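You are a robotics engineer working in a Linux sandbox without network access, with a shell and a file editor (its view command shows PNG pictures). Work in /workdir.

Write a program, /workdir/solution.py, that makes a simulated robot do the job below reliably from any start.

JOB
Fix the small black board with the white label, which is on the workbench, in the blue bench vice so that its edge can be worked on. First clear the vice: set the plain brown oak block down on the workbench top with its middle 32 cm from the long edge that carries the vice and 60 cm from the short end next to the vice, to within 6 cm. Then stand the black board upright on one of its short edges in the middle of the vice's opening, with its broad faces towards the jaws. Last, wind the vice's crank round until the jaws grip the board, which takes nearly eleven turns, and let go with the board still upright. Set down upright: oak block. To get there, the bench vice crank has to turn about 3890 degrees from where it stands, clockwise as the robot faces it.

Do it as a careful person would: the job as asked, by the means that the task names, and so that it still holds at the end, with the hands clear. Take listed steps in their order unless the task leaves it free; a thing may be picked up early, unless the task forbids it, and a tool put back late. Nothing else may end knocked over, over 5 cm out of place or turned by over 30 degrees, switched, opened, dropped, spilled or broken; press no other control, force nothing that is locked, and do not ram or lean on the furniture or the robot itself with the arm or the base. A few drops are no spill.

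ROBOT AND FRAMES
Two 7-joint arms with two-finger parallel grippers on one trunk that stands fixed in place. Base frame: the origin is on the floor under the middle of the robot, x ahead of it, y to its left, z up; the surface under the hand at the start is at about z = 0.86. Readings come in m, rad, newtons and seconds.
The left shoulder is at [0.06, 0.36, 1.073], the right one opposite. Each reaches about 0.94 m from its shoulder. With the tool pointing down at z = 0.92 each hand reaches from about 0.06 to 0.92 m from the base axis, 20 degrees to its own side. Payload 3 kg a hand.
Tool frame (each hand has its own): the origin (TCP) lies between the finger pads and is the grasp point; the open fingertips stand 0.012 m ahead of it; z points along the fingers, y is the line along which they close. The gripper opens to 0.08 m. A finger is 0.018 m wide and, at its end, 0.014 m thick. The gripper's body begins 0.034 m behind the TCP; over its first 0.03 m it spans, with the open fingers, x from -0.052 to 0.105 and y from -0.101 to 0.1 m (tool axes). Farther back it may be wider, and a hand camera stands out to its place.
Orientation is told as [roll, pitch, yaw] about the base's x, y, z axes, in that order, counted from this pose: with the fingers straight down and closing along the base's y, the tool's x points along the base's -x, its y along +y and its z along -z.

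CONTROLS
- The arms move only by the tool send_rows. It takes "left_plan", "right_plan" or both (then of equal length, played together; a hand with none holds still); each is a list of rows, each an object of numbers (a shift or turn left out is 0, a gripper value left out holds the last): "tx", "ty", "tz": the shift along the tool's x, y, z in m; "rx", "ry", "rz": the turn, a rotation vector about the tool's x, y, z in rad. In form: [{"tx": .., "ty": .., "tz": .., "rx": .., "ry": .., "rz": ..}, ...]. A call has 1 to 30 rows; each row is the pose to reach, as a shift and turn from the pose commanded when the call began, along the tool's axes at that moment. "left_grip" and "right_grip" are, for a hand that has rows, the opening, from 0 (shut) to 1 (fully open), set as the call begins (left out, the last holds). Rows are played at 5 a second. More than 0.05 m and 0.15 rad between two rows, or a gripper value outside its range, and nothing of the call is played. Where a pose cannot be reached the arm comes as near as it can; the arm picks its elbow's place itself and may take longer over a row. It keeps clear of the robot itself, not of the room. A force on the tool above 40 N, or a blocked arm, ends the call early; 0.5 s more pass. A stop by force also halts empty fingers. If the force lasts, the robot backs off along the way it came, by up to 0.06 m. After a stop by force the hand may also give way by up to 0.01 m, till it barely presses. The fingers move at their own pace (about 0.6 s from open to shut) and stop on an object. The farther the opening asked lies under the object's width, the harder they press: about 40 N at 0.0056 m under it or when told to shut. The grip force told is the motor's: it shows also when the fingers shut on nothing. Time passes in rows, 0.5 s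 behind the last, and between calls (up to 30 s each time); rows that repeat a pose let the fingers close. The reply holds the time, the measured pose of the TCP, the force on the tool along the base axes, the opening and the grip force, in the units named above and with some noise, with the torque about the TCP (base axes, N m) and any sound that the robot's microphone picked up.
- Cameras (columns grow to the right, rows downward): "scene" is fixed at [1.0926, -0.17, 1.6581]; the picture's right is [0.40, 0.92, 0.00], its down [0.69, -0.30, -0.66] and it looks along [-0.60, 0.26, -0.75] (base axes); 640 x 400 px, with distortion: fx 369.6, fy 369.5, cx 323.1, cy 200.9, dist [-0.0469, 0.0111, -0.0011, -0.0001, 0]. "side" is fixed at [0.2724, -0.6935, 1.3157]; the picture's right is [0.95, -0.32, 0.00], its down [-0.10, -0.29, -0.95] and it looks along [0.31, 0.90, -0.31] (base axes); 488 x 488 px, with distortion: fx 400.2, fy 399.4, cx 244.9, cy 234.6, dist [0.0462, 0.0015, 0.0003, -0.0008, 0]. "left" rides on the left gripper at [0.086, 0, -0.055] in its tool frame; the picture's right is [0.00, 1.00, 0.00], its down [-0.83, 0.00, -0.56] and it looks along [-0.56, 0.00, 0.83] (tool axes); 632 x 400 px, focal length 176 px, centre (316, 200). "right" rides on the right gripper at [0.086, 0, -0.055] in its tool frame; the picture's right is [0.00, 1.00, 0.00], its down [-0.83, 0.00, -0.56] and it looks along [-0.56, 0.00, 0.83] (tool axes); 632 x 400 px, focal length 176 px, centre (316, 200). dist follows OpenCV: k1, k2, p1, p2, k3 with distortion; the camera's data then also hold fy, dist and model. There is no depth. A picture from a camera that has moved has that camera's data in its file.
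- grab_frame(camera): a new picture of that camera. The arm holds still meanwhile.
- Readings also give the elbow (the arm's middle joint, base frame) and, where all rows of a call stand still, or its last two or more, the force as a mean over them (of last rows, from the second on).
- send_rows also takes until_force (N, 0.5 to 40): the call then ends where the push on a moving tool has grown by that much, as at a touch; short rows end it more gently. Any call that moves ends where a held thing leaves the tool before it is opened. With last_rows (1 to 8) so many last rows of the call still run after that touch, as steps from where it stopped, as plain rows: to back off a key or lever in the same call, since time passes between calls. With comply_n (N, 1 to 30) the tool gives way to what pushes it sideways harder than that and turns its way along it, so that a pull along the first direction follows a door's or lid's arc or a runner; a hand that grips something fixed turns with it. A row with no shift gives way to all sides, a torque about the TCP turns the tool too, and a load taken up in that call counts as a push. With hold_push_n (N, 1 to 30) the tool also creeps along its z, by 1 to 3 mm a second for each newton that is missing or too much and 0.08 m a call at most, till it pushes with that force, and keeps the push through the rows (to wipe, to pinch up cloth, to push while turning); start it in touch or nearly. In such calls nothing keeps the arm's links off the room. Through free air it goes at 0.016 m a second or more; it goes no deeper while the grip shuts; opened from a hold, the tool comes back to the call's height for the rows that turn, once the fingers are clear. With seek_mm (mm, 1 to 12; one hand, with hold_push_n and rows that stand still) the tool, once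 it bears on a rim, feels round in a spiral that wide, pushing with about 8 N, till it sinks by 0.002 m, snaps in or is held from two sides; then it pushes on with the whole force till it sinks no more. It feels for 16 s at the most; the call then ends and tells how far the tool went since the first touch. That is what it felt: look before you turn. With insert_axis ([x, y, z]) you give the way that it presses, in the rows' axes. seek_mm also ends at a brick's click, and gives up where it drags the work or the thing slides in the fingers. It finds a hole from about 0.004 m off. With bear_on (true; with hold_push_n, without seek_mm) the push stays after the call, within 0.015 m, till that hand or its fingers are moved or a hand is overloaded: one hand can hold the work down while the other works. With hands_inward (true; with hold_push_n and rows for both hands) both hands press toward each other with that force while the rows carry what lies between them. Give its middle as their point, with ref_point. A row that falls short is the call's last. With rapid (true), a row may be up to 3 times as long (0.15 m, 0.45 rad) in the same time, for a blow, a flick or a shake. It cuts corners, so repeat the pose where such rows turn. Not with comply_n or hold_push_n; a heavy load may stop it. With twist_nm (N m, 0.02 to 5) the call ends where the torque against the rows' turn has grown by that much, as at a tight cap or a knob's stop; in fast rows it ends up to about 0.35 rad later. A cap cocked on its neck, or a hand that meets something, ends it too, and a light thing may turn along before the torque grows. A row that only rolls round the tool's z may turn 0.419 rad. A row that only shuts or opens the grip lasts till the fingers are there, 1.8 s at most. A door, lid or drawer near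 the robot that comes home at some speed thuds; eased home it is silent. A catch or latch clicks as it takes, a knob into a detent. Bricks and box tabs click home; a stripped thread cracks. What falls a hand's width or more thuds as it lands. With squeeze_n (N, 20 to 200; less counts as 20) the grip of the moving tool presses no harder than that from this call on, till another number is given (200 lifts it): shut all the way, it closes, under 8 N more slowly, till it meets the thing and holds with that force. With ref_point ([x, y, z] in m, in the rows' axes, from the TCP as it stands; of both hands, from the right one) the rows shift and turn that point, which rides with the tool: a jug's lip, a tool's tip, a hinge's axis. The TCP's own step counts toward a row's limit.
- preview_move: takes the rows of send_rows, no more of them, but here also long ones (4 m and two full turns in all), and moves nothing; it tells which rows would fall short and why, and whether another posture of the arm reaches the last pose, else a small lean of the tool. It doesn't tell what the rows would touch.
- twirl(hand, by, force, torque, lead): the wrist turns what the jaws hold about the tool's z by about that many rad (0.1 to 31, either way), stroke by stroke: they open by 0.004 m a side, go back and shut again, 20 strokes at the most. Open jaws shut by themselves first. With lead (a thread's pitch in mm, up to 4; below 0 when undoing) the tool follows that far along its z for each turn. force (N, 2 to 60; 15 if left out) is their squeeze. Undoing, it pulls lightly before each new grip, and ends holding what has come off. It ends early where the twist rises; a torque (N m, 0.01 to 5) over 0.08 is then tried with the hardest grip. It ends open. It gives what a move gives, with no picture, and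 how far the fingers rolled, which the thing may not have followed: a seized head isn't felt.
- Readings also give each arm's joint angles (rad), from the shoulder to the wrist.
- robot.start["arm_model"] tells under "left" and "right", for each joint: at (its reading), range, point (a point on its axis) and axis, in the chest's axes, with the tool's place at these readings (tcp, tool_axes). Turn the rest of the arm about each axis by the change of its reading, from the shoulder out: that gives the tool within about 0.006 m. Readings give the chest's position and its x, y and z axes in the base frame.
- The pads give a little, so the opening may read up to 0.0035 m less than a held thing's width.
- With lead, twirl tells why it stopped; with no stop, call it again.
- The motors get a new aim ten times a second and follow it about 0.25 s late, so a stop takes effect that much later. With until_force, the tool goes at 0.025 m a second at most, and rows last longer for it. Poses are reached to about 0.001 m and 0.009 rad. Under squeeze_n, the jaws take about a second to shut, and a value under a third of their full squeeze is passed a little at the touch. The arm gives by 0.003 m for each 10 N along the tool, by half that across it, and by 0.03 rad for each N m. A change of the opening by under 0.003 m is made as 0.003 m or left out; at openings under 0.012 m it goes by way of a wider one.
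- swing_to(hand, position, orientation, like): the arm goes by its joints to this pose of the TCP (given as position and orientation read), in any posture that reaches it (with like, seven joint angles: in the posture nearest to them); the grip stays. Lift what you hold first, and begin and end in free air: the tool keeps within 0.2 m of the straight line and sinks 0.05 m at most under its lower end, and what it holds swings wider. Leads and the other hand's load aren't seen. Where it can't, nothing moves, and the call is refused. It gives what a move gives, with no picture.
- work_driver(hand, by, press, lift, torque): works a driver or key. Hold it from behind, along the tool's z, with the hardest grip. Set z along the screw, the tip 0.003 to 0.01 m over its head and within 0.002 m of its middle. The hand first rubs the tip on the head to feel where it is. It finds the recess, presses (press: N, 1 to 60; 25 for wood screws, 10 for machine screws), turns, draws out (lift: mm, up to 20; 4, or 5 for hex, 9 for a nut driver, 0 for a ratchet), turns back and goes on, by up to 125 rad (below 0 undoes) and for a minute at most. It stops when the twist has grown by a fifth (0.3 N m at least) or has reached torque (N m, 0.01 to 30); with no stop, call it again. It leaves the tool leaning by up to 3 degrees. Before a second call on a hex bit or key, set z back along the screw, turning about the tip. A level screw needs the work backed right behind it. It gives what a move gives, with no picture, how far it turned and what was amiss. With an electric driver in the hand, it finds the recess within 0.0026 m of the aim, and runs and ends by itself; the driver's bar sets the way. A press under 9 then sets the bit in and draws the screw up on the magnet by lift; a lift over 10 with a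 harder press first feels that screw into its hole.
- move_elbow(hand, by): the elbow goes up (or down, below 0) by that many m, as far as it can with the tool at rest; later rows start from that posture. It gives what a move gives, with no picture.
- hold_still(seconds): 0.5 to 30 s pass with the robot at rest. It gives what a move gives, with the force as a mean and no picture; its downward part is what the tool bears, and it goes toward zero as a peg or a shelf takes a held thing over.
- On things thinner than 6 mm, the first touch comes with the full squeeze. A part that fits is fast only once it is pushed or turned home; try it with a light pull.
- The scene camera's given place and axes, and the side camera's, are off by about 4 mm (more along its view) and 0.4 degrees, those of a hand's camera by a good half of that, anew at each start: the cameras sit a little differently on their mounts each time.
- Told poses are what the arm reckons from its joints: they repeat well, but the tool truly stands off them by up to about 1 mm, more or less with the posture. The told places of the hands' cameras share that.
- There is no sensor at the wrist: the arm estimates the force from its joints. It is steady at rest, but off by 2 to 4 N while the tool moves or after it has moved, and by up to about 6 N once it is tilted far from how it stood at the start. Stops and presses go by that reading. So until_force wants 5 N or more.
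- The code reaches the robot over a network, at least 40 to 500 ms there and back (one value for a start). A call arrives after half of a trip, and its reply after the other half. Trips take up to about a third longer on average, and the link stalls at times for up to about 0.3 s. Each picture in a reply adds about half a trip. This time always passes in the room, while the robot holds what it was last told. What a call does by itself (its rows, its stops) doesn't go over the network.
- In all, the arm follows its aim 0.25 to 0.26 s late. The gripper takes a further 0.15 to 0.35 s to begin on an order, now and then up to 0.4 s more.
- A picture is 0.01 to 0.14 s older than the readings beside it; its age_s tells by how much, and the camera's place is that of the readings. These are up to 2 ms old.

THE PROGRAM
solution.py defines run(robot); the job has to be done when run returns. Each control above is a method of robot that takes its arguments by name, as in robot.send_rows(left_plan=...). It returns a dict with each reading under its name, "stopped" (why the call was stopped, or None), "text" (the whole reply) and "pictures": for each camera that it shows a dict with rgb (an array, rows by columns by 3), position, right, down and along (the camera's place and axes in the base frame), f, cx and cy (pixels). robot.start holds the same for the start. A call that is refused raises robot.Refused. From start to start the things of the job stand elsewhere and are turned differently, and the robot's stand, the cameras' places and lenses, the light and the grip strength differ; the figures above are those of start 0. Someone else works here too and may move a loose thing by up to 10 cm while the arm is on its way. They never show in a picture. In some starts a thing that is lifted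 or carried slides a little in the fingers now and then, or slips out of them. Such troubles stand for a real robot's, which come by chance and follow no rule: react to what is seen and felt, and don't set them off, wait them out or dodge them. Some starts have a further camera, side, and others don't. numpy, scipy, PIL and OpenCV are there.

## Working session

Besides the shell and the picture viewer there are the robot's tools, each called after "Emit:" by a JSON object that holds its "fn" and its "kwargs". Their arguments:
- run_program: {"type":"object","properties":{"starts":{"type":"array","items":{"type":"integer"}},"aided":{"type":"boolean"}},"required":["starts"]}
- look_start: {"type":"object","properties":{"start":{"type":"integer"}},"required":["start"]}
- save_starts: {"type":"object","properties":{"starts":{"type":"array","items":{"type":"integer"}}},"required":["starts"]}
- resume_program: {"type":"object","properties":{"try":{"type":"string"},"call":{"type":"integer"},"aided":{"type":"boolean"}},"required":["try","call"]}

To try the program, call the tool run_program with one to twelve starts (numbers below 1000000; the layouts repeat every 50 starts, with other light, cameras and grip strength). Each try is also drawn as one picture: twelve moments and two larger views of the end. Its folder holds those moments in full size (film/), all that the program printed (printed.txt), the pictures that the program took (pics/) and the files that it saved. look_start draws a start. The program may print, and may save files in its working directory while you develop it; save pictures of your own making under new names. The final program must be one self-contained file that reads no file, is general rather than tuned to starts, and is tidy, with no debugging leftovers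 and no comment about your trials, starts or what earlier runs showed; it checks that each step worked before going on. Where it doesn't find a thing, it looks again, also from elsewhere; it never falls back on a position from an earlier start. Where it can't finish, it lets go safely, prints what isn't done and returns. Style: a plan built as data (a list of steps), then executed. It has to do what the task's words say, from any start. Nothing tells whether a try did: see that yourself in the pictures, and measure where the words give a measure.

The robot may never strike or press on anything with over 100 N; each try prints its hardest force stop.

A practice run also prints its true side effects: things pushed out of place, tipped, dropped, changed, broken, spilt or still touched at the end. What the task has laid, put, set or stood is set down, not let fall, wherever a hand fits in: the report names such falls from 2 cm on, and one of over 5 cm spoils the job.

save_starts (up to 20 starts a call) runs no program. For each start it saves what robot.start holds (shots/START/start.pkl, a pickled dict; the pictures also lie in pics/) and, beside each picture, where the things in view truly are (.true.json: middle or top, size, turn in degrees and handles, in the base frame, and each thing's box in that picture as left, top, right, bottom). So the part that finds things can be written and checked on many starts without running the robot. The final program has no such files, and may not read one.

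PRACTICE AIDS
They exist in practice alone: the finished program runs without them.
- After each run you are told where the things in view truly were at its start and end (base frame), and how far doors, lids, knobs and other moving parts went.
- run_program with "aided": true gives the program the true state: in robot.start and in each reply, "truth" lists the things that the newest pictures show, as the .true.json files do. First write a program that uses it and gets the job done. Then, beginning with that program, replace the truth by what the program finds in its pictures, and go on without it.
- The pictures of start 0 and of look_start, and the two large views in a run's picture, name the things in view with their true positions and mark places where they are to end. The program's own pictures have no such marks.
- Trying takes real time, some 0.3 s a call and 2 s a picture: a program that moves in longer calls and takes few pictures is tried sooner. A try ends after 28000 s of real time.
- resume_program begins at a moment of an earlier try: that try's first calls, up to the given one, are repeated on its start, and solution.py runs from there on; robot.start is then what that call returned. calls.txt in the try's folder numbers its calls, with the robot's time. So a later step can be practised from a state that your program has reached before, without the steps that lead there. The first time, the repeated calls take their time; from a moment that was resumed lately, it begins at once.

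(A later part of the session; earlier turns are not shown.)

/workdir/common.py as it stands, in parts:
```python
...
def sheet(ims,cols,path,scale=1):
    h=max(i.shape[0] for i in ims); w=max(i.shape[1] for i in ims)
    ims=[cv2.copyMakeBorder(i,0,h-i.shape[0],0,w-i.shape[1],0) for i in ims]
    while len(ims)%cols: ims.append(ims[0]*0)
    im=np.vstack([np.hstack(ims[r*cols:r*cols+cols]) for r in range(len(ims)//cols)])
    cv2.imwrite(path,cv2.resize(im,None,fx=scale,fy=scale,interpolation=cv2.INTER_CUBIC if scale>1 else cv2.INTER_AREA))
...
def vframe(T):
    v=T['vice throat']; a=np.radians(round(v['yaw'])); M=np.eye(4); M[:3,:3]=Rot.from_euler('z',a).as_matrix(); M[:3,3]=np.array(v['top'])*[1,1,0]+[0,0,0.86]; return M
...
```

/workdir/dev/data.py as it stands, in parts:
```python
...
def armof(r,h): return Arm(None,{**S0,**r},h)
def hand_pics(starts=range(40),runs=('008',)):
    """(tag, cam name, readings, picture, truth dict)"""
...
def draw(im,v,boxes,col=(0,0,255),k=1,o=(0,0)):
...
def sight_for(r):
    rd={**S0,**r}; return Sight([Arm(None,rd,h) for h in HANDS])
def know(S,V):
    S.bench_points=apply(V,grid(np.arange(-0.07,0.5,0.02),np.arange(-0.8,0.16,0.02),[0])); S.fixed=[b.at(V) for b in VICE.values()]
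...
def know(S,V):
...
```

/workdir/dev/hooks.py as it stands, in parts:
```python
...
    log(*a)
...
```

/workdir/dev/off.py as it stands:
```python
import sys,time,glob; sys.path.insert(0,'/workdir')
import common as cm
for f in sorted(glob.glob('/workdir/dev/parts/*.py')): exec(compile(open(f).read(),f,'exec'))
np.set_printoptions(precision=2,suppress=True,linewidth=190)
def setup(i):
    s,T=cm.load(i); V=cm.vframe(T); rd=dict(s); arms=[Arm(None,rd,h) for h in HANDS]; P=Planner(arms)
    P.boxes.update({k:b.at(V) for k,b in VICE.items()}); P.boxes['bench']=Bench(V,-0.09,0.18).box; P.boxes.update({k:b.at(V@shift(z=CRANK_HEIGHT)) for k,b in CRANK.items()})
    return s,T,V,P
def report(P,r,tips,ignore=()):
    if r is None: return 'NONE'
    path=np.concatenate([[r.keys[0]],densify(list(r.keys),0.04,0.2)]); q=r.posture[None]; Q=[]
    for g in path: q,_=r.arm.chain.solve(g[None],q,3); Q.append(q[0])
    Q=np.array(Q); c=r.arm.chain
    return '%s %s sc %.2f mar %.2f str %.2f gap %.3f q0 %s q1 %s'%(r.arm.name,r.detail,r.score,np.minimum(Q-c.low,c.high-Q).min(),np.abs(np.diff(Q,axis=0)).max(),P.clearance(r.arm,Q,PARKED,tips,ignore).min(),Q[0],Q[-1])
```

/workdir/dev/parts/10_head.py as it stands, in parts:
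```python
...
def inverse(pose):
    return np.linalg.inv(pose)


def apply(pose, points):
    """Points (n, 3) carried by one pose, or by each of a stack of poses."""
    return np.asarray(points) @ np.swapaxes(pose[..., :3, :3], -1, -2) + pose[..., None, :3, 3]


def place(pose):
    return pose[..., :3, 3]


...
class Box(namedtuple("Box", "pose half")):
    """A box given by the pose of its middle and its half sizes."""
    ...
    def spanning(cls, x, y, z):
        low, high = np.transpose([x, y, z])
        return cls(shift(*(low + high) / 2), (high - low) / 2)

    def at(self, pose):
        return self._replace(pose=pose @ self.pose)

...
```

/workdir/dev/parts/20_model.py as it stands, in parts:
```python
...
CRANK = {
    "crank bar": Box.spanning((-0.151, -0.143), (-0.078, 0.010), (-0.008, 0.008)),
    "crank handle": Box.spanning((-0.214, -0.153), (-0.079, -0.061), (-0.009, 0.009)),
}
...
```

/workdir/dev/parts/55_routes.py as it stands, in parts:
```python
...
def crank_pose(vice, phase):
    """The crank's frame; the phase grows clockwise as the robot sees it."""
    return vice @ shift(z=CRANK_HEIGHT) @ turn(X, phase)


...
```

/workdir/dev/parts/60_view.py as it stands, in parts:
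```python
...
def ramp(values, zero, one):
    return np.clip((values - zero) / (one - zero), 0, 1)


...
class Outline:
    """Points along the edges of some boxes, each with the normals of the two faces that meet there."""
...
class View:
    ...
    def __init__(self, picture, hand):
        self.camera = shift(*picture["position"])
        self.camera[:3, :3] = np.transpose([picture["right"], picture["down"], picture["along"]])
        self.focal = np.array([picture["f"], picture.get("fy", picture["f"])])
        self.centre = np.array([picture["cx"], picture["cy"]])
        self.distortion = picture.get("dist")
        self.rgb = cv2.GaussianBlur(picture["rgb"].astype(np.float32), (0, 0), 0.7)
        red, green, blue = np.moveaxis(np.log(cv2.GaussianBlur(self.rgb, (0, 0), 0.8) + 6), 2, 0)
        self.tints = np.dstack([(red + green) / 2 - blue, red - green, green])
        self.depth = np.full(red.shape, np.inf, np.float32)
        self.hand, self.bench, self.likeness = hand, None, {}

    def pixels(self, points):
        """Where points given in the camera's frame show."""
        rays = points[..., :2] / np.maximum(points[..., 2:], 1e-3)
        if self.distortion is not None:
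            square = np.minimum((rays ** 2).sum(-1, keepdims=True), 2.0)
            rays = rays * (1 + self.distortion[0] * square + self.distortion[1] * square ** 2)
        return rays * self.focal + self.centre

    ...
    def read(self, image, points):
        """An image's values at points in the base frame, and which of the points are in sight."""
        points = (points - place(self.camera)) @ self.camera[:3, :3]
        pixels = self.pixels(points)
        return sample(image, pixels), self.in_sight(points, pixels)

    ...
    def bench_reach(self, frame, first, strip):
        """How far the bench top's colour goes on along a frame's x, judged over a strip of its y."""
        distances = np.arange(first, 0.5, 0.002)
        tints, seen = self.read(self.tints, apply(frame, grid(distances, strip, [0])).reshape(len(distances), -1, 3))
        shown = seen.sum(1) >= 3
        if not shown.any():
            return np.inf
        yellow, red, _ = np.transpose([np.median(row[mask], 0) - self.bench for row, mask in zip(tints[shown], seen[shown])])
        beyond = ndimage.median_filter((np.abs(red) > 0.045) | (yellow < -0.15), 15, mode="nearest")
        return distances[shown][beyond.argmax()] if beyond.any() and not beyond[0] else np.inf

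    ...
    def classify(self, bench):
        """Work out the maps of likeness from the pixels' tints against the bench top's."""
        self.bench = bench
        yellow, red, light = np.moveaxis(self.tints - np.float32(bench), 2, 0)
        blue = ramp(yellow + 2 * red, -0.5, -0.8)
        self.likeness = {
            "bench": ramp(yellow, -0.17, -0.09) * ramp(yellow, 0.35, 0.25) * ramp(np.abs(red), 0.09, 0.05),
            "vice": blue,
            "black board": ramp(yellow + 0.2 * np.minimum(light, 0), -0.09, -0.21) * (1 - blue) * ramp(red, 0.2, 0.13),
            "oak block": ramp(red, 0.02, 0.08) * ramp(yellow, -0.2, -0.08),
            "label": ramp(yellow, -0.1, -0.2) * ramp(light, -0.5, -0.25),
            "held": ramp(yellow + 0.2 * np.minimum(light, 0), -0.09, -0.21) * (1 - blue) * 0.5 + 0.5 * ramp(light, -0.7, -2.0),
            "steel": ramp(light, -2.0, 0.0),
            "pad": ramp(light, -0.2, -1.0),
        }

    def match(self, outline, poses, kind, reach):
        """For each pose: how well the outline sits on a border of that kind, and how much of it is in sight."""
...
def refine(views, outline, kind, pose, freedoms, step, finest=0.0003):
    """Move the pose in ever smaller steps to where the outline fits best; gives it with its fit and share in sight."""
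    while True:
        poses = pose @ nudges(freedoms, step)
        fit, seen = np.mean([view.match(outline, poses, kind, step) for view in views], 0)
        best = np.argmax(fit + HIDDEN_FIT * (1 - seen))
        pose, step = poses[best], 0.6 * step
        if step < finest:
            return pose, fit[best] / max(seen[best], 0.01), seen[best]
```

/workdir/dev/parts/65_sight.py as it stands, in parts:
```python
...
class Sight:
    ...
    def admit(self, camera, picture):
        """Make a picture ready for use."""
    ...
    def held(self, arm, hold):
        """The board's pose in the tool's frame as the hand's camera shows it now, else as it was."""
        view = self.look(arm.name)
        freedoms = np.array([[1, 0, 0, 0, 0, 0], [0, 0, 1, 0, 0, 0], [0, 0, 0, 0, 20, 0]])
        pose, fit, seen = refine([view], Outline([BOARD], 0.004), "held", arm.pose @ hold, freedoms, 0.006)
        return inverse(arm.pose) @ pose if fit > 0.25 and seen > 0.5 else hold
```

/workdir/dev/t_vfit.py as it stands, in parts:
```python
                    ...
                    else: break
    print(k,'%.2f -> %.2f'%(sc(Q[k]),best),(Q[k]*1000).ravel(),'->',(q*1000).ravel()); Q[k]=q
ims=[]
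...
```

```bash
        """Lower what the hand holds until it is felt to stand, within slack of the expected height."""
        width = arm.opening
        arm.move(up(rest, slack), step=0.015)
        touched = arm.touch(up(rest, -slack))
        if arm.opening < width - 0.005 or not touched:
            raise Trouble("the load slipped out" if touched else "nothing was felt under the load")

    def release(self, arm, away):
        arm.grip(FULL_OPENING)
        self.way_back = None
        arm.move(up(arm.aim, 0.002), away, step=0.015)

    def let_go(self):
        """After trouble: put a load back where it was taken, open the fingers and draw away."""
        for arm in self.arms:
            if self.way_back is not None and arm.opening > 0.01 and arm.read("grip_force") > 8:
                height = max(arm.pose[2, 3], self.way_back[2, 3] + 0.03)
                arm.play(densify([arm.aim, up(arm.aim, height - arm.aim[2, 3]),
                                  up(self.way_back, height - self.way_back[2, 3]), up(self.way_back, 0.03)],
                                 0.02, ROW_TURN))
                arm.touch(up(arm.aim, -0.06))
            if arm.opening < FULL_OPENING - 0.003:
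                arm.grip(FULL_OPENING)
            if self.planner.is_hemmed_in(arm):
                arm.play(densify([arm.aim, up(back(arm.aim, 0.03), 0.015), up(back(arm.aim, 0.04), 0.06)], 0.015, ROW_TURN))
            arm.aim = arm.pose
        self.way_back = None

    # ------------------------------------------------------------ the survey

    def survey(self):
        """Find the vice roughly in the first pictures, then measure it and the bench from close by."""
        views, self.first_views = self.first_views, None
        if views is None:
            for arm in self.arms:
                arm.play(densify([arm.aim, up(arm.aim, 0.02) @ turn(Z, 0.3)], 0.02, ROW_TURN))
            views = [self.sight.look(camera) for camera in ("scene", *HANDS)]
        vice = self.sight.find_vice(views)
        if vice is None:
            raise Trouble("the vice does not show")
        self.note_vice(vice)
        self.planner.boxes["bench"] = Bench(vice, -0.1, 1.0).box
        self.note("oak block", vice @ shift(z=JAW_TOP + OAK.half[2]))
        view = self.view(apply(vice, [(-0.02, 0, 0)])[0])
        vice = self.sight.measure_vice(view, vice, self.thing_boxes())
        self.phase = self.sight.crank_phase([view], vice)
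        self.note_vice(vice)
        self.bench = self.sight.measure_bench(view, vice)
        self.planner.boxes.update(bench=self.bench.box, clutter=self.bench)
        self.spot("oak block", view)
        self.search("black board")
        self.oak_goal = self.bench.points([(OAK_FROM_EDGE, OAK_FROM_END)], OAK.half[2])[0]

    # ------------------------------------------------------------ the oak block

    def move_oak(self):
        if self.poses["oak block"] is None:
            self.search("oak block")
        oak = self.poses["oak block"]
        if oak[2, 2] < 0.9:
            raise Trouble("the oak block has tipped over")
        nudges = [np.zeros(3), *(0.025 * turn(Z, angle)[:3, 0] for angle in np.arange(8) * 45 * DEG)]

        def cost(nudge, end, tilt, spin):
            room = self.planner.room_for(OAK.at(level(self.oak_goal + nudge, yaw_of(oak) + spin)), OAK_BOXES)
            return 0.05 * abs(spin) + 0.1 * abs(tilt) + 4 * np.linalg.norm(nudge) + 30 * max(0, 0.04 - room)

        options = choices(lambda nudge, *detail: oak_keys(oak, self.vice, self.oak_goal + nudge, *detail),
                          nudges, (0, np.pi), np.radians([-20, 0, 15, 30]), np.radians([-90, -45, 0, 45, 90]), cost=cost)
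        route = self.planner.best_route(options, finger_balls(FULL_OPENING), OAK_BOXES)
        if route and not self.board_is_standing() and self.poses["black board"] is not None:
            nudge, _, _, spin = route.detail
            self.planner.boxes["oak's place"] = OAK.at(level(self.oak_goal + nudge, yaw_of(oak) + spin))
            if not (self.plan_pick() or self.plan_slide("oak block")) and (slide := self.plan_slide("oak's place")):
                return self.slide_board(slide)
        arm = self.enter(route)
        self.confirm("oak block", arm, 0.02)
        nudge, *detail = route.detail
        oak = self.poses["oak block"]
        standoff, grasp, lifted, *way, rest, away = oak_keys(oak, self.vice, self.oak_goal + nudge, *detail)
        arm.move(standoff, up(grasp, 0.045))
        if arm.touch(grasp, 10.0):
            raise Trouble("a finger met something on the way down to the oak block")
        self.take(arm, "oak block", 2 * OAK.half[1])
        try:
            arm.move(lifted, step=0.015)
            arm.move(*way, step=0.025)
            self.set_down(arm, rest, 0.025)
        finally:
            self.last_seen["oak block"] = arm.pose @ inverse(grasp) @ oak
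        self.note("oak block", rest @ inverse(grasp) @ oak)
        self.release(arm, away)
        self.spot("oak block", self.sight.look(arm.name))
        self.planner.boxes["oak's place"] = self.planner.boxes["oak block"]

    # ------------------------------------------------------------ the board

    def plan_pick(self):
        board = self.poses["black board"]
        options = choices(lambda *detail: board_keys(board, self.vice, *detail),
                          (0, np.pi), np.radians([34, 40, 46]), (0, 1), cost=lambda end, tilt, long_way: 0.1 * long_way)
        return self.planner.best_route(options, finger_balls(FULL_OPENING), THINGS, floor=-0.35)

    def plan_slide(self, absent):
        """A route that slides the board to where it can be picked up, as if one thing were absent."""
        board, ignore = self.poses["black board"], ("black board", absent)
        picks = []
        for via, goal, length in self.planner.slides(place(board), self.bench.points(SLIDE_PLACES, BOARD.half[2]), ignore):
            for spin, end in product(np.radians([-90, -60, -30, 0, 30, 60]), (0, np.pi)):
                stations = [level(via, yaw_of(board)), level(goal, yaw_of(board) + spin)]
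                if self.planner.room_for(BOARD.at(stations[-1]), THINGS) > 0.03:
                    keys = board_keys(stations[-1], self.vice, end, 40 * DEG, 0)
                    picks.append(Choice(keys, stations, 0.7 * length + 0.08 * abs(spin)))
        tried = set()
        for pick in self.planner.routes(picks, finger_balls(FULL_OPENING), THINGS, floor=-0.7):
            if id(pick.detail) not in tried and len(tried) < 25:
                tried.add(id(pick.detail))
                holds = choices(lambda stations, *hold: slide_keys([board, *stations], *hold), [pick.detail],
                                np.arange(18) * 20 * DEG, np.radians([-36, -27, -15, 0, 15, 25]), (0, 0.02),
                                cost=lambda stations, facing, tilt, short: 0.2 * abs(tilt) + 3 * short)
                if route := self.planner.best_route(holds, finger_balls(SLIDE_OPENING), ignore, floor=-0.65):
                    return route
        return None

    def stand_board(self):
        if self.poses["black board"] is None:
            return self.search("black board")
        route = self.plan_pick()
        if route is None:
            return self.slide_board(self.plan_slide("oak's place"))
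        arm = self.enter(route)
        self.confirm("black board", arm, 0.02)
        arm.move(up(board_keys(self.poses["black board"], self.vice, *route.detail)[1], 0.03))
        self.confirm("black board", arm, 0.01)
        board = self.poses["black board"]
        _, grasp, lifted, middle, over, rest, away = board_keys(board, self.vice, *route.detail)
        arm.move(up(grasp, 0.024))
        if not arm.touch(up(grasp, -0.012)) or arm.pose[2, 3] > grasp[2, 3] + 0.008:
            raise Trouble("the fingertips did not come down on the bench beside the board")
        arm.move(up(arm.aim, 0.001))
        self.take(arm, "black board", 2 * BOARD.half[1])
        hold = centred(inverse(arm.pose) @ board @ turn(Z, route.detail[0]))
        try:
            arm.move(lifted, step=0.02)
            arm.move(middle, over)
            hold = self.sight.held(arm, hold)
            rest = standing(self.vice) @ inverse(hold)
            arm.move(up(rest, 0.085))
            self.set_down(arm, rest, 0.012)
        finally:
            self.last_seen["black board"] = arm.pose @ hold
        self.note("black board", standing(self.vice))
        self.release(arm, up(back(rest, 0.035), 0.06))
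        self.spot("black board", self.look_at_vice())

    def slide_board(self, route):
        """Draw the board over the bench with the fingertips to where it can be picked up."""
        arm = self.enter(route)
        self.confirm("black board", arm, 0.02)
        way, *hold = route.detail
        _, contact, *stations, _ = slide_keys([self.poses["black board"], *way], *hold)
        arm.move(up(contact, 0.015), opening=SLIDE_OPENING)
        if not arm.touch(up(contact, -0.008)):
            raise Trouble("the fingertips did not meet the board")
        down = (-Z @ arm.aim[:3, :3]).tolist()
        stations = [up(station, arm.aim[2, 3] - contact[2, 3]) for station in stations]
        stopped = arm.play(densify([arm.aim, *stations], 0.012, 0.07), hold_push_n=8, insert_axis=down)
        arm.aim = arm.pose
        self.note("black board", way[-1])
        if stopped:
            self.forget("black board")
            raise Trouble(f"sliding the board was stopped ({stopped})")
        arm.move(up(arm.aim, 0.10), step=0.02)
        arm.grip(FULL_OPENING)
        self.spot("black board", self.sight.look(arm.name))

    def look_at_vice(self):
        return self.view(apply(self.vice, [(0, 0, JAW_TOP)])[0], 0.22, (0, -30, 30), 5)

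    # ------------------------------------------------------------ the crank

    def plan_crank(self):
        """The route with the longest strokes that an arm can make all round."""
        self.planner.boxes["sweep"] = CRANK_SWEEP.at(self.vice)
        options = choices(lambda *detail: crank_keys(self.vice, self.phase, *detail), np.radians([60]),
                          np.radians(np.arange(-135, 121, 15)), np.radians([45, 60, 75, 90]), (0, np.pi))
        route = self.planner.best_route(options, finger_balls(CRANK_OPENING), CRANK)
        del self.planner.boxes["sweep"]
        return route

    def wind(self):
        """Turn the crank stroke by stroke, the last strokes by feel, until it is tight."""
        route = self.plan_crank()
        arm = self.enter(route, 0.05)
        span, roll, *hold = route.detail
        axis = self.vice
        try:
            if arm.touch(route.keys[1], 10.0):
                raise Trouble("a finger met the crank's handle end-on")
            while not self.tight:
                if self.wound > WIND_ANGLE + np.pi:
                    raise Trouble("the jaws have closed on nothing")
                arm.play([arm.aim], 0.0)
                if abs(arm.opening - HANDLE_WIDTH) > 0.004:
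                    raise Trouble(f"the fingers shut to {arm.opening * 1000:.0f} mm instead of on the crank's handle")
                by_feel = self.wound + span > WIND_ANGLE - 90 * DEG
                parts = np.linspace(0, span, 1 + int(np.ceil(span / (0.044 if by_feel else ROW_TURN + 0.005))))[1:]
                stopped = arm.play([on_handle(axis, self.phase + part, roll + part, *hold) for part in parts],
                                   **({"until_force": TIGHTENING_FORCE} if by_feel else {}))
                _, across, above = place(inverse(crank_pose(axis, self.phase)) @ arm.pose)
                turned = np.arctan2(-above, -across) if stopped else span
                self.phase, self.wound = self.phase + turned, self.wound + turned
                if stopped and (not by_feel or arm.opening < HANDLE_WIDTH / 2):
                    raise Trouble(f"the crank was stopped after {self.wound / DEG:.0f} degrees ({stopped})")
                self.tight = bool(stopped)
                if not stopped:
                    outward = -crank_pose(axis, self.phase)[:3, 1]
                    axis = shift(*0.4 * (np.hypot(across, above) - CRANK_RADIUS) * outward) @ axis
                    parts = np.linspace(span, 0, 1 + int(np.ceil(span / (ROW_TURN + 0.005))))[1:]
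                    arm.play([arm.aim] * 3 + [on_handle(axis, self.phase, roll + part, *hold) for part in parts], CRANK_OPENING)
        finally:
            arm.aim = arm.pose
            arm.grip(0.05)
            arm.play(densify([arm.aim, back(arm.aim, 0.06)], 0.015, ROW_TURN))
            self.note_vice(self.vice)
            self.note("black board", self.vice @ shift(SCREW_LEAD * max(0, self.wound / (2 * np.pi) - 5.4)) @ inverse(self.vice) @ standing(self.vice))

    def inspect(self):
        """A last look at the board and at the oak block."""
        self.spot("black board", self.look_at_vice())
        self.search("oak block")
        self.checked = True

    def finish(self):
        for arm in self.arms:
            self.park(arm)
        self.parked = True

    # ------------------------------------------------------------ the checks

    def is_surveyed(self):
        return self.oak_goal is not None

    def oak_is_placed(self):
        oak = self.poses["oak block"]
        return (self.is_surveyed() and oak is not None and oak[2, 2] > 0.98
                and np.linalg.norm(place(oak) - self.oak_goal) < OAK_TOLERANCE)

    def board_is_standing(self):
        if self.poses["black board"] is None:
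            return False
        board = inverse(self.vice) @ self.poses["black board"]
        return abs(board[2, 0]) > 0.99 and abs(board[0, 2]) > 0.95 and abs(board[1, 3]) < 0.012 and abs(board[0, 3]) < 0.04

    def crank_is_tight(self):
        return self.tight

    def is_inspected(self):
        return self.checked

    def hands_are_clear(self):
        return self.parked


Step = namedtuple("Step", "aim action is_done")
PLAN = [
    Step("find the vice, the bench's edges and the things", Job.survey, Job.is_surveyed),
    Step("set the oak block down at its place", Job.move_oak, Job.oak_is_placed),
    Step("stand the black board in the vice", Job.stand_board, Job.board_is_standing),
    Step("wind the crank until the jaws grip the board", Job.wind, Job.crank_is_tight),
    Step("look over the work", Job.inspect, Job.is_inspected),
    Step("take the hands clear", Job.finish, Job.hands_are_clear),
]


def run(robot):
    """Works at the first step of the plan that is not yet seen to be done, until none is left."""
    job = Job(robot)
    attempts = dict.fromkeys(PLAN, 0)
    while pending := [step for step in PLAN if not step.is_done(job)]:
        step = pending[0]
        attempts[step] += 1
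        if attempts[step] > MOST_ATTEMPTS:
            print("Not done:", "; ".join(step.aim for step in pending))
            return
        print("Step:", step.aim)
        try:
            step.action(job)
        except (Trouble, robot.Refused) as trouble:
            print("Trouble:", trouble)
            job.let_go()
    print("The board stands gripped in the vice, and the oak block is at its place.")
E
python - <<'E'
p='/workdir/dev/parts/10_head.py'; s=open(p).read()
s=s.replace("from itertools import","from contextlib import suppress\nfrom itertools import").replace("from scipy import ndimage, optimize","from scipy import ndimage")
s=s.replace('''    def corners(self):''','''    def grown(self, margin):
        return self._replace(half=self.half + margin)

    def corners(self):''')
open(p,'w').write(s)
p='/workdir/dev/parts/55_routes.py'; s=open(p).read()
s=s.replace('''def standing(vice):''','''def centred(hold):
    """A thing's pose in the tool's frame once the shut fingers have squared and centred it."""
    return shift(*place(hold) * (1, 0, 1)) @ turn(Y, np.arctan2(hold[0, 2], hold[2, 2]))


def standing(vice):''')
open(p,'w').write(s)
p='/workdir/dev/off.py'; s=open(p).read()
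s=s.replace("P.boxes['bench']=BENCH.at(V)","P.boxes['bench']=Bench(V,-0.09,0.18).box")
open(p,'w').write(s)
p='/workdir/dev/data.py'; s=open(p).read()
s=s.replace("def know(S,V): S.settle(V)","def know(S,V):\n    S.vice_boxes=[b.at(V) for b in VICE.values()]; B=Bench(V,-0.09,0.18); S.bench_points=B.cells.reshape(-1,3); return B")
open(p,'w').write(s)
E
cat > dev/hooks.py <<'E'


# ---- development hooks
import builtins, inspect, pickle, time
np.set_printoptions(precision=3, suppress=True, linewidth=200)
NAMES = {"oak block": "oak block for the vice", "black board": "finish sample"}
DEV = dict(all={}, k=0, rd={'clock': 0}, skip_crank=SKIP_CRANK, fresh={})
def log(*a):
    with open('log.txt', 'a') as f: builtins.print('%4.0f' % DEV['rd'].get('clock', 0), *a, file=f)
def print(*a):
    log(*a)
    if a[0] != 'Step:': builtins.print(*[str(x)[:110] for x in a])
def _save(rd, pics, tag):
    DEV['k'] += 1
    d = {k: v for k, v in rd.items() if k not in ('pictures', 'text')}; d['pictures'] = pics; d['all'] = dict(DEV['all'])
    pickle.dump(d, open(f"g_{DEV['k']:02d}_{tag}.pkl", 'wb'))
_call = Arm.call
def call(self, control, **k):
    r = _call(self, control, **k); DEV['fresh'] = {t['name']: t for t in r.get('truth') or []}; DEV['all'].update(DEV['fresh'])
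    if control == 'grab_frame':
        _save(self.readings, r['pictures'], k['camera'] + '_' + inspect.stack()[2].function)
    notes = [l[:90] for l in r['text'].split('\n') if any(w in l for w in ('reach', 'leant', 'sound', 'heard'))]
    if r.get('stopped') or notes: log('   stop', self.name, (r.get('stopped') or '')[:60], place(self.pose), self.opening, notes)
    return r
Arm.call = call
_init = Job.__init__
def init(self, robot):
    _init(self, robot); DEV['rd'] = rd = self.arms[0].readings; DEV['job'] = self
    DEV['all'].update({t['name']: t for t in rd.get('truth') or []}); _save(rd, rd['pictures'], 'start')
Job.__init__ = init
def _vice():
    v = DEV['all'].get('vice throat'); return v and level([*v['top'][:2], 0.86], round(v['yaw']) * DEG)
def _loc(p):
    V = _vice(); V = DEV['job'].vice if V is None else V
    return (1000 * apply(inverse(V), [p])[0]).round(1)
_find = Sight.find
def find(self, thing, view, vice, expected, others):
    P = _find(self, thing, view, vice, expected, others); t = DEV['all'].get(NAMES[thing])
    msg = 'NONE' if P is None else '%s up %s fit %.2f' % (_loc(place(P)), P[2, :3].round(2), Sight.fit(thing, view, P)[0])
    if t: msg += ' | truth %s tilt %s%s' % (_loc(t['centre']), t['tilt'], '' if NAMES[thing] in DEV['fresh'] else ' (old)')
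    if t and P is not None:
        e = 1000 * np.linalg.norm(place(P) - t['centre']); msg += ' err %.1f %s' % (e, 'BIG' if e > 6 else '')
        if t['tilt'] < 5: msg += ' dyaw %.1f' % ((np.degrees(yaw_of(P)) - t['yaw'] + 90) % 180 - 90)
    log('   find g%d' % DEV['k'], thing, msg); return P
Sight.find = find
_held = Sight.held
def held(self, arm, hold):
    h = _held(self, arm, hold); t = DEV['all'].get('finish sample'); d = inverse(hold) @ h
    log('   held g%d' % DEV['k'], 'same' if h is hold else '', 'change', (1000 * place(d)).round(1), np.degrees(rotation_vector(d)).round(1),
        t and ('err', (_loc(place(arm.pose @ h)) - _loc(t['centre'])).round(1), t['tilt'], round(np.degrees(np.arccos(abs((arm.pose @ h)[2, 2]))), 1)), arm.opening, arm.read('grip_force'))
    return h
Sight.held = held
_nv = Job.note_vice
def note_vice(self, vice):
    _nv(self, vice); V = _vice()
    log('   vice', place(vice), V is not None and ((1000 * place(inverse(V) @ vice)).round(1), round(np.degrees(yaw_of(inverse(V) @ vice)), 2)), 'phase %.0f wound %.0f' % (self.phase / DEG, self.wound / DEG), DEV['all'].get('bench vice crank', {}).get('now'))
Job.note_vice = note_vice
_mb = Sight.measure_bench
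def measure_bench(self, view, vice):
    b = _mb(self, view, vice); log('   bench', _loc(place(b.corner))); return b
Sight.measure_bench = measure_bench
_enter = Job.enter
def enter(self, route, *a):
    if route: log('   route', inspect.stack()[1].function, route.arm.name, 'score %.2f' % route.score, [np.round(d, 2).tolist() if np.ndim(d) < 2 else [_loc(place(x)).round(0).tolist() for x in d] for d in route.detail])
    if self.bench is not None: cv2.imwrite('clutter.png', (255 * np.clip(self.bench.room / 0.1, 0, 1)).astype(np.uint8))
    return _enter(self, route, *a)
Job.enter = enter
_play = Arm.play
def play(self, poses, *a, **k):
    r = _play(self, poses, *a, **k); j = DEV['job']
    if inspect.stack()[1].function == 'wind' and len(poses) > 1 and not a and (j.wound < 400 * DEG or j.wound > 3700 * DEG):
        log('   stroke %.0f' % (j.wound / DEG), DEV['all'].get('bench vice crank', {}).get('now'), self.read('force'), (1000 * (place(self.pose) - place(poses[-1]))).round(1), self.opening)
    return r
Arm.play = play
if SKIP_CRANK: del PLAN[3:]
E
cat > build.sh <<'E'
#!/bin/bash
# build.sh final | dev | nocrank
cd /workdir
cat dev/parts/*.py > solution.py
[ "$1" = dev ] && { echo "SKIP_CRANK = False"; cat dev/hooks.py; } >> solution.py
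[ "$1" = nocrank ] && { echo "SKIP_CRANK = True"; cat dev/hooks.py; } >> solution.py
python -c "import ast;ast.parse(open('solution.py').read())" && wc -l solution.py
E
chmod +x build.sh; ./build.sh dev
cat > dev/t_survey.py <<'E'
import sys; sys.path.insert(0,'dev')
from data import *
ims=[]
for run in sorted(glob.glob('runs/008*')):
    G=cm.gpics(run[5:]); r0=G[0][1]; V=cm.vframe(r0['all']); S=sight_for(r0)
    vs=[S.admit(*it) for it in r0['pictures'].items()]; V0=S.find_vice(vs); S.vice_boxes=[b.at(V0) for b in VICE.values()]
    def adm(k):
        r=G[k][1]; S.arms['left'].readings.update(r); return S.admit(*list(r['pictures'].items())[0]),r['all']
    v,T=adm(1); V1=S.measure_vice(v,V0,[OAK.at(V0@shift(z=0.15))]); ph=S.crank_phase([v],V1); S.vice_boxes=[b.at(V1) for b in VICE.values()]
    B=S.measure_bench(v,V1); print(run,err(V,V0),err(V,V1),'phase',ph/DEG,'corner',err(V,B.corner))
    for k in (1,2):
        v,T=adm(k); bx=[THINGS[t].at(cm.bframe(T[NAMES[t]])) for t in THINGS]
        v.hide_behind(S.vice_boxes+[b.grown(0.005) for b in bx]); B.update(v,S.vice_boxes+bx)
    o=cv2.resize(sample(v.rgb,v.pixels(apply(inverse(v.camera),B.cells)))[...,::-1].astype(np.uint8),None,fx=5,fy=5,interpolation=cv2.INTER_NEAREST)
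    m=cv2.resize((B.room<0).astype(np.uint8),None,fx=5,fy=5,interpolation=cv2.INTER_NEAREST)>0; o[m]=o[m]*0.4+np.array([150,0,150]); ims.append(o)
    for k in range(3,len(G)-2):
        f,r,p=G[k]; h=list(r['pictures'])[0]; a=armof(r,h)
        if a.opening<0.075 and a.opening>0.06:
            v,T=adm(k); t=T['finish sample']; arm=S.arms[h]
            if t['tilt']<3: hold0=centred(inverse(arm.pose)@cm.bframe(t)); hold0=hold0 if abs(rotation_vector(hold0)[1])>0 else hold0; hold=board_hold(0); H=centred(inverse(arm.pose)@cm.bframe(t)@turn(Z,0 if (inverse(arm.pose)@cm.bframe(t))[1,1]>0 else np.pi))
            S.look=lambda n: v
            h2=S.held(arm,H@shift(0.008,0,0.003)@turn(Y,0.1)); d=inverse(H)@h2
            print('   held',f[-24:],t['tilt'],1000*place(d),np.degrees(rotation_vector(d))[1].round(1),np.ravel(v.match(Outline([BOARD],0.004),(arm.pose@h2)[None],'held',0.0005)))
cm.sheet(ims,3,'v/a.png',1)
E
python dev/t_survey.py
```

```text
1400 solution.py
runs/008_start0 [-2.   -0.88  0.    1.65] [-1.15 -0.02  0.   -0.1 ] phase 36.0 corner [-96.85 178.14   0.    -0.1 ]
   held 10_right_stand_board.pkl 0 [-0.17 -0.   -1.91] -0.6 [0.43 0.88]
   held 11_right_stand_board.pkl 90 [-1.26  0.   -2.61] -5.5 [0.59 0.92]
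runs/008_start14 [0.85 0.85 0.   0.  ] [ 0.24  1.01  0.   -0.08] phase 2.0 corner [-105.52  179.15    0.     -0.08]
   held 08_right_stand_board.pkl 0 [-1.35 -0.   -1.75] -0.8 [0.46 0.88]
   held 14_right_stand_board.pkl 0 [-0.99 -0.   -1.31] -2.8 [0.46 0.92]
   held 15_right_stand_board.pkl 90 [-0.4   0.   -4.48] 1.0 [0.62 0.91]
runs/008_start30 [-0.02  1.47  0.    0.33] [-0.02 -0.23  0.   -0.19] phase 36.0 corner [-103.43  180.11    0.     -0.19]
   held 10_right_stand_board.pkl 0 [-1.7   0.   -0.75] -6.4 [0.38 0.93]
   held 14_right_stand_board.pkl 0 [-1.46 -0.   -0.75] -4.7 [0.48 0.95]
   held 15_right_stand_board.pkl 90 [-0.89  0.   -3.09] -1.8 [0.64 0.91]
runs/008_start7 [2.   0.   0.   0.33] [ 0.48 -0.36  0.   -0.35] phase -6.0 corner [-100.44  178.25    0.     -0.35]
   held 10_right_stand_board.pkl 0 [-1.47 -0.    0.14] -5.5 [0.39 0.94]
   held 11_right_stand_board.pkl 90 [-1.91  0.   -2.05] -6.0 [0.6  0.93]
runs/008_start8 [ 2.   -4.    0.   -1.32] [-2.15  0.54  0.   -0.15] phase 38.0 corner [-107.69  178.81    0.     -0.15]
   held 12_right_stand_board.pkl 0 [ 0.1 -0.   0.4] -3.2 [0.41 0.93]
   held 13_right_stand_board.pkl 91 [-1.59  0.   -3.29] -2.4 [0.55 0.88]
runs/008_start9 [ 3.54  0.71  0.   -0.33] [-1.35 -0.34  0.   -0.21] phase 2.0 corner [-102.7   180.03    0.     -0.21]
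   held 10_right_stand_board.pkl 0 [ 1.45 -0.    2.43] -1.6 [0.3  0.97]
   held 14_right_stand_board.pkl 0 [ 2.41 -0.    1.89] 1.1 [0.3  0.93]
   held 15_right_stand_board.pkl 90 [ 0.47  0.   -3.47] 0.3 [0.6 0.9]
```

View /workdir/v/a.png

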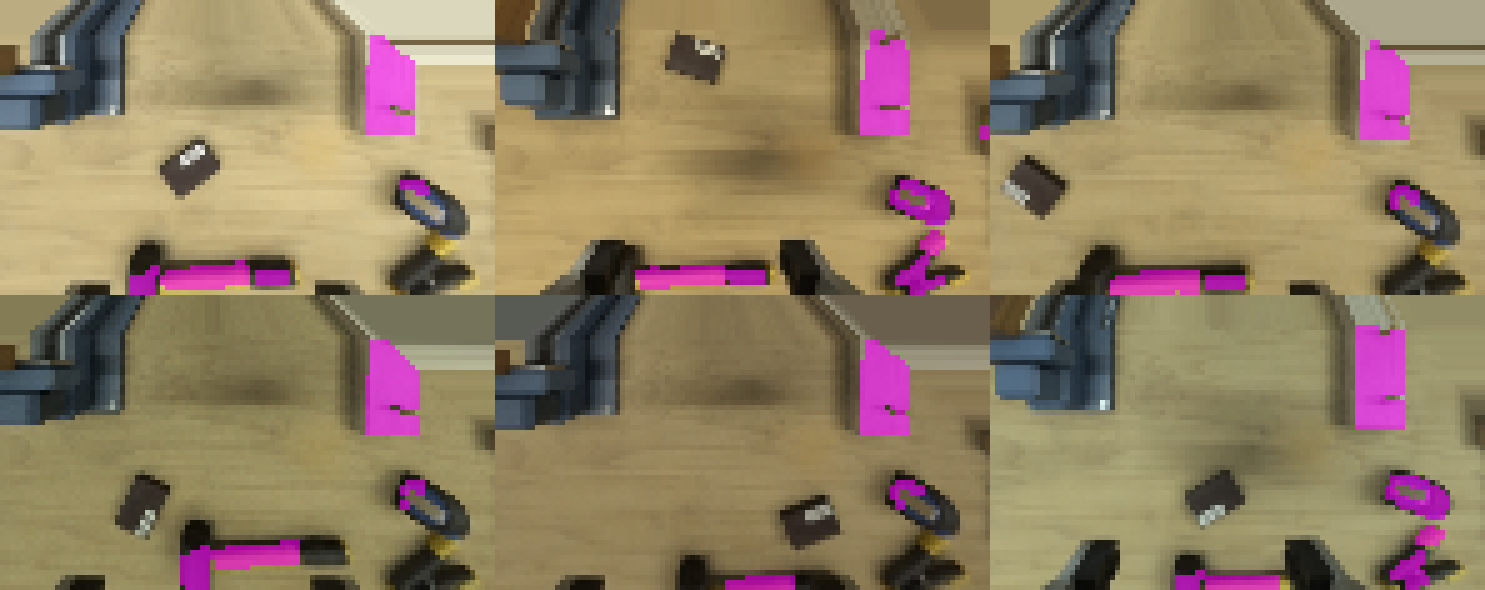

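```bash
cd /workdir && python - <<'E'
p='/workdir/dev/parts/60_view.py'; s=open(p).read()
s=s.replace('''"bench": ramp(yellow, -0.17, -0.09) * ramp(yellow, 0.35, 0.25) * ramp(np.abs(red), 0.09, 0.05),''','''"bench": (-0.12 < yellow) * (yellow < 0.3) * (np.abs(red) < 0.07) * ramp(light, -1.1, -0.8),''')
s=s.replace('''        yellow, red, _ = np.transpose(''','''        yellow, red, light = np.transpose(''').replace("(np.abs(red) > 0.045) | (yellow < -0.15), 15","(np.abs(red) > 0.045) | (yellow < -0.15) | (light < -1.0), 15")
s=s.replace("pose, step = poses[best], 0.6 * step","pose, step = poses[best], 0.7 * step")
open(p,'w').write(s)
p='/workdir/dev/parts/65_sight.py'; s=open(p).read()
s=s.replace("[0, 0, 1, 0, 0, 0], [0, 0, 0, 0, 20, 0]]","[0, 0, 2, 0, 0, 0], [0, 0, 0, 0, 40, 0]]")
open(p,'w').write(s)
E
cat > dev/t_cfit.py <<'E'
import sys; sys.path.insert(0,'dev')
from data import *
Q={k:np.array([place(b.pose)-b.half,place(b.pose)+b.half]).T for k,b in CRANK.items()}
D=[]
for tag,h,r,p,T in hand_pics(starts=range(0,40)):
    V=cm.vframe(T); a=armof(r,h)
    if a.opening<0.079 or np.linalg.norm(p['position']-apply(V,[(-0.18,0,0.04)])[0])>0.5: continue
    S=sight_for(r); know(S,V); v=S.admit(h,p); C=crank_pose(V,0)
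    if v.match(Outline(CRANK.values(),0.01),C[None],'steel',0.001)[1][0]>0.9: v.likeness={'steel':v.likeness['steel']}; v.depth=v.depth.astype(np.float32); del v.tints; D.append((tag,v,V,C))
print(len(D))
for k in Q:
    def sc(q):
        O=Outline([Box.spanning(*q)],0.004); return np.mean([v.match(O,C[None],'steel',0.001)[0][0] for _,v,V,C in D])
    q=Q[k]; best=sc(q)
    for st in (0.002,0.001,0.001):
        for ax,end in ((0,2),(0,0),(0,1),(1,0),(1,1),(2,None)):
            for s in (-1,1):
                for _ in range(3):
                    q2=q.copy()
                    if end is None: q2[2]+=np.array([-1,1])*s*st
                    elif end==2: q2[ax]+=s*st
                    else: q2[ax,end]+=s*st
                    c=sc(q2)
                    if c>best and (q2[:,1]-q2[:,0]>0.004).all(): best,q=c,q2
                    else: break
    print(k,'%.2f -> %.2f'%(sc(Q[k]),best),(Q[k]*1000).ravel(),'->',(q*1000).ravel()); Q[k]=q
ims=[]
for tag,v,V,C in [d for d in D if '02_' in d[0]][:4]+D[:8:2]:
    c=v.pixels(apply(inverse(v.camera)@C,[(-0.17,-0.03,0)]))[0].astype(int); o=np.clip(c-[50,50],0,[532,300])
    im=cv2.resize((255*(v.rgb[o[1]:o[1]+100,o[0]:o[0]+100,::-1]/255)**0.7).astype(np.uint8),None,fx=4,fy=4,interpolation=cv2.INTER_CUBIC)
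    ims.append(draw(im,v,[Box.spanning(*q).at(C) for q in Q.values()],k=4,o=o))
cm.sheet(ims,4,'v/a.png',1)
E
python dev/t_cfit.py
```

```text
53
crank bar 0.35 -> 0.57 [-151. -143.  -78.   10.   -8.    8.] -> [-148. -140.  -81.    7.   -5.    5.]
crank handle 0.16 -> 0.32 [-214. -153.  -79.  -61.   -9.    9.] -> [-211. -155.  -78.  -67.   -5.    5.]
```

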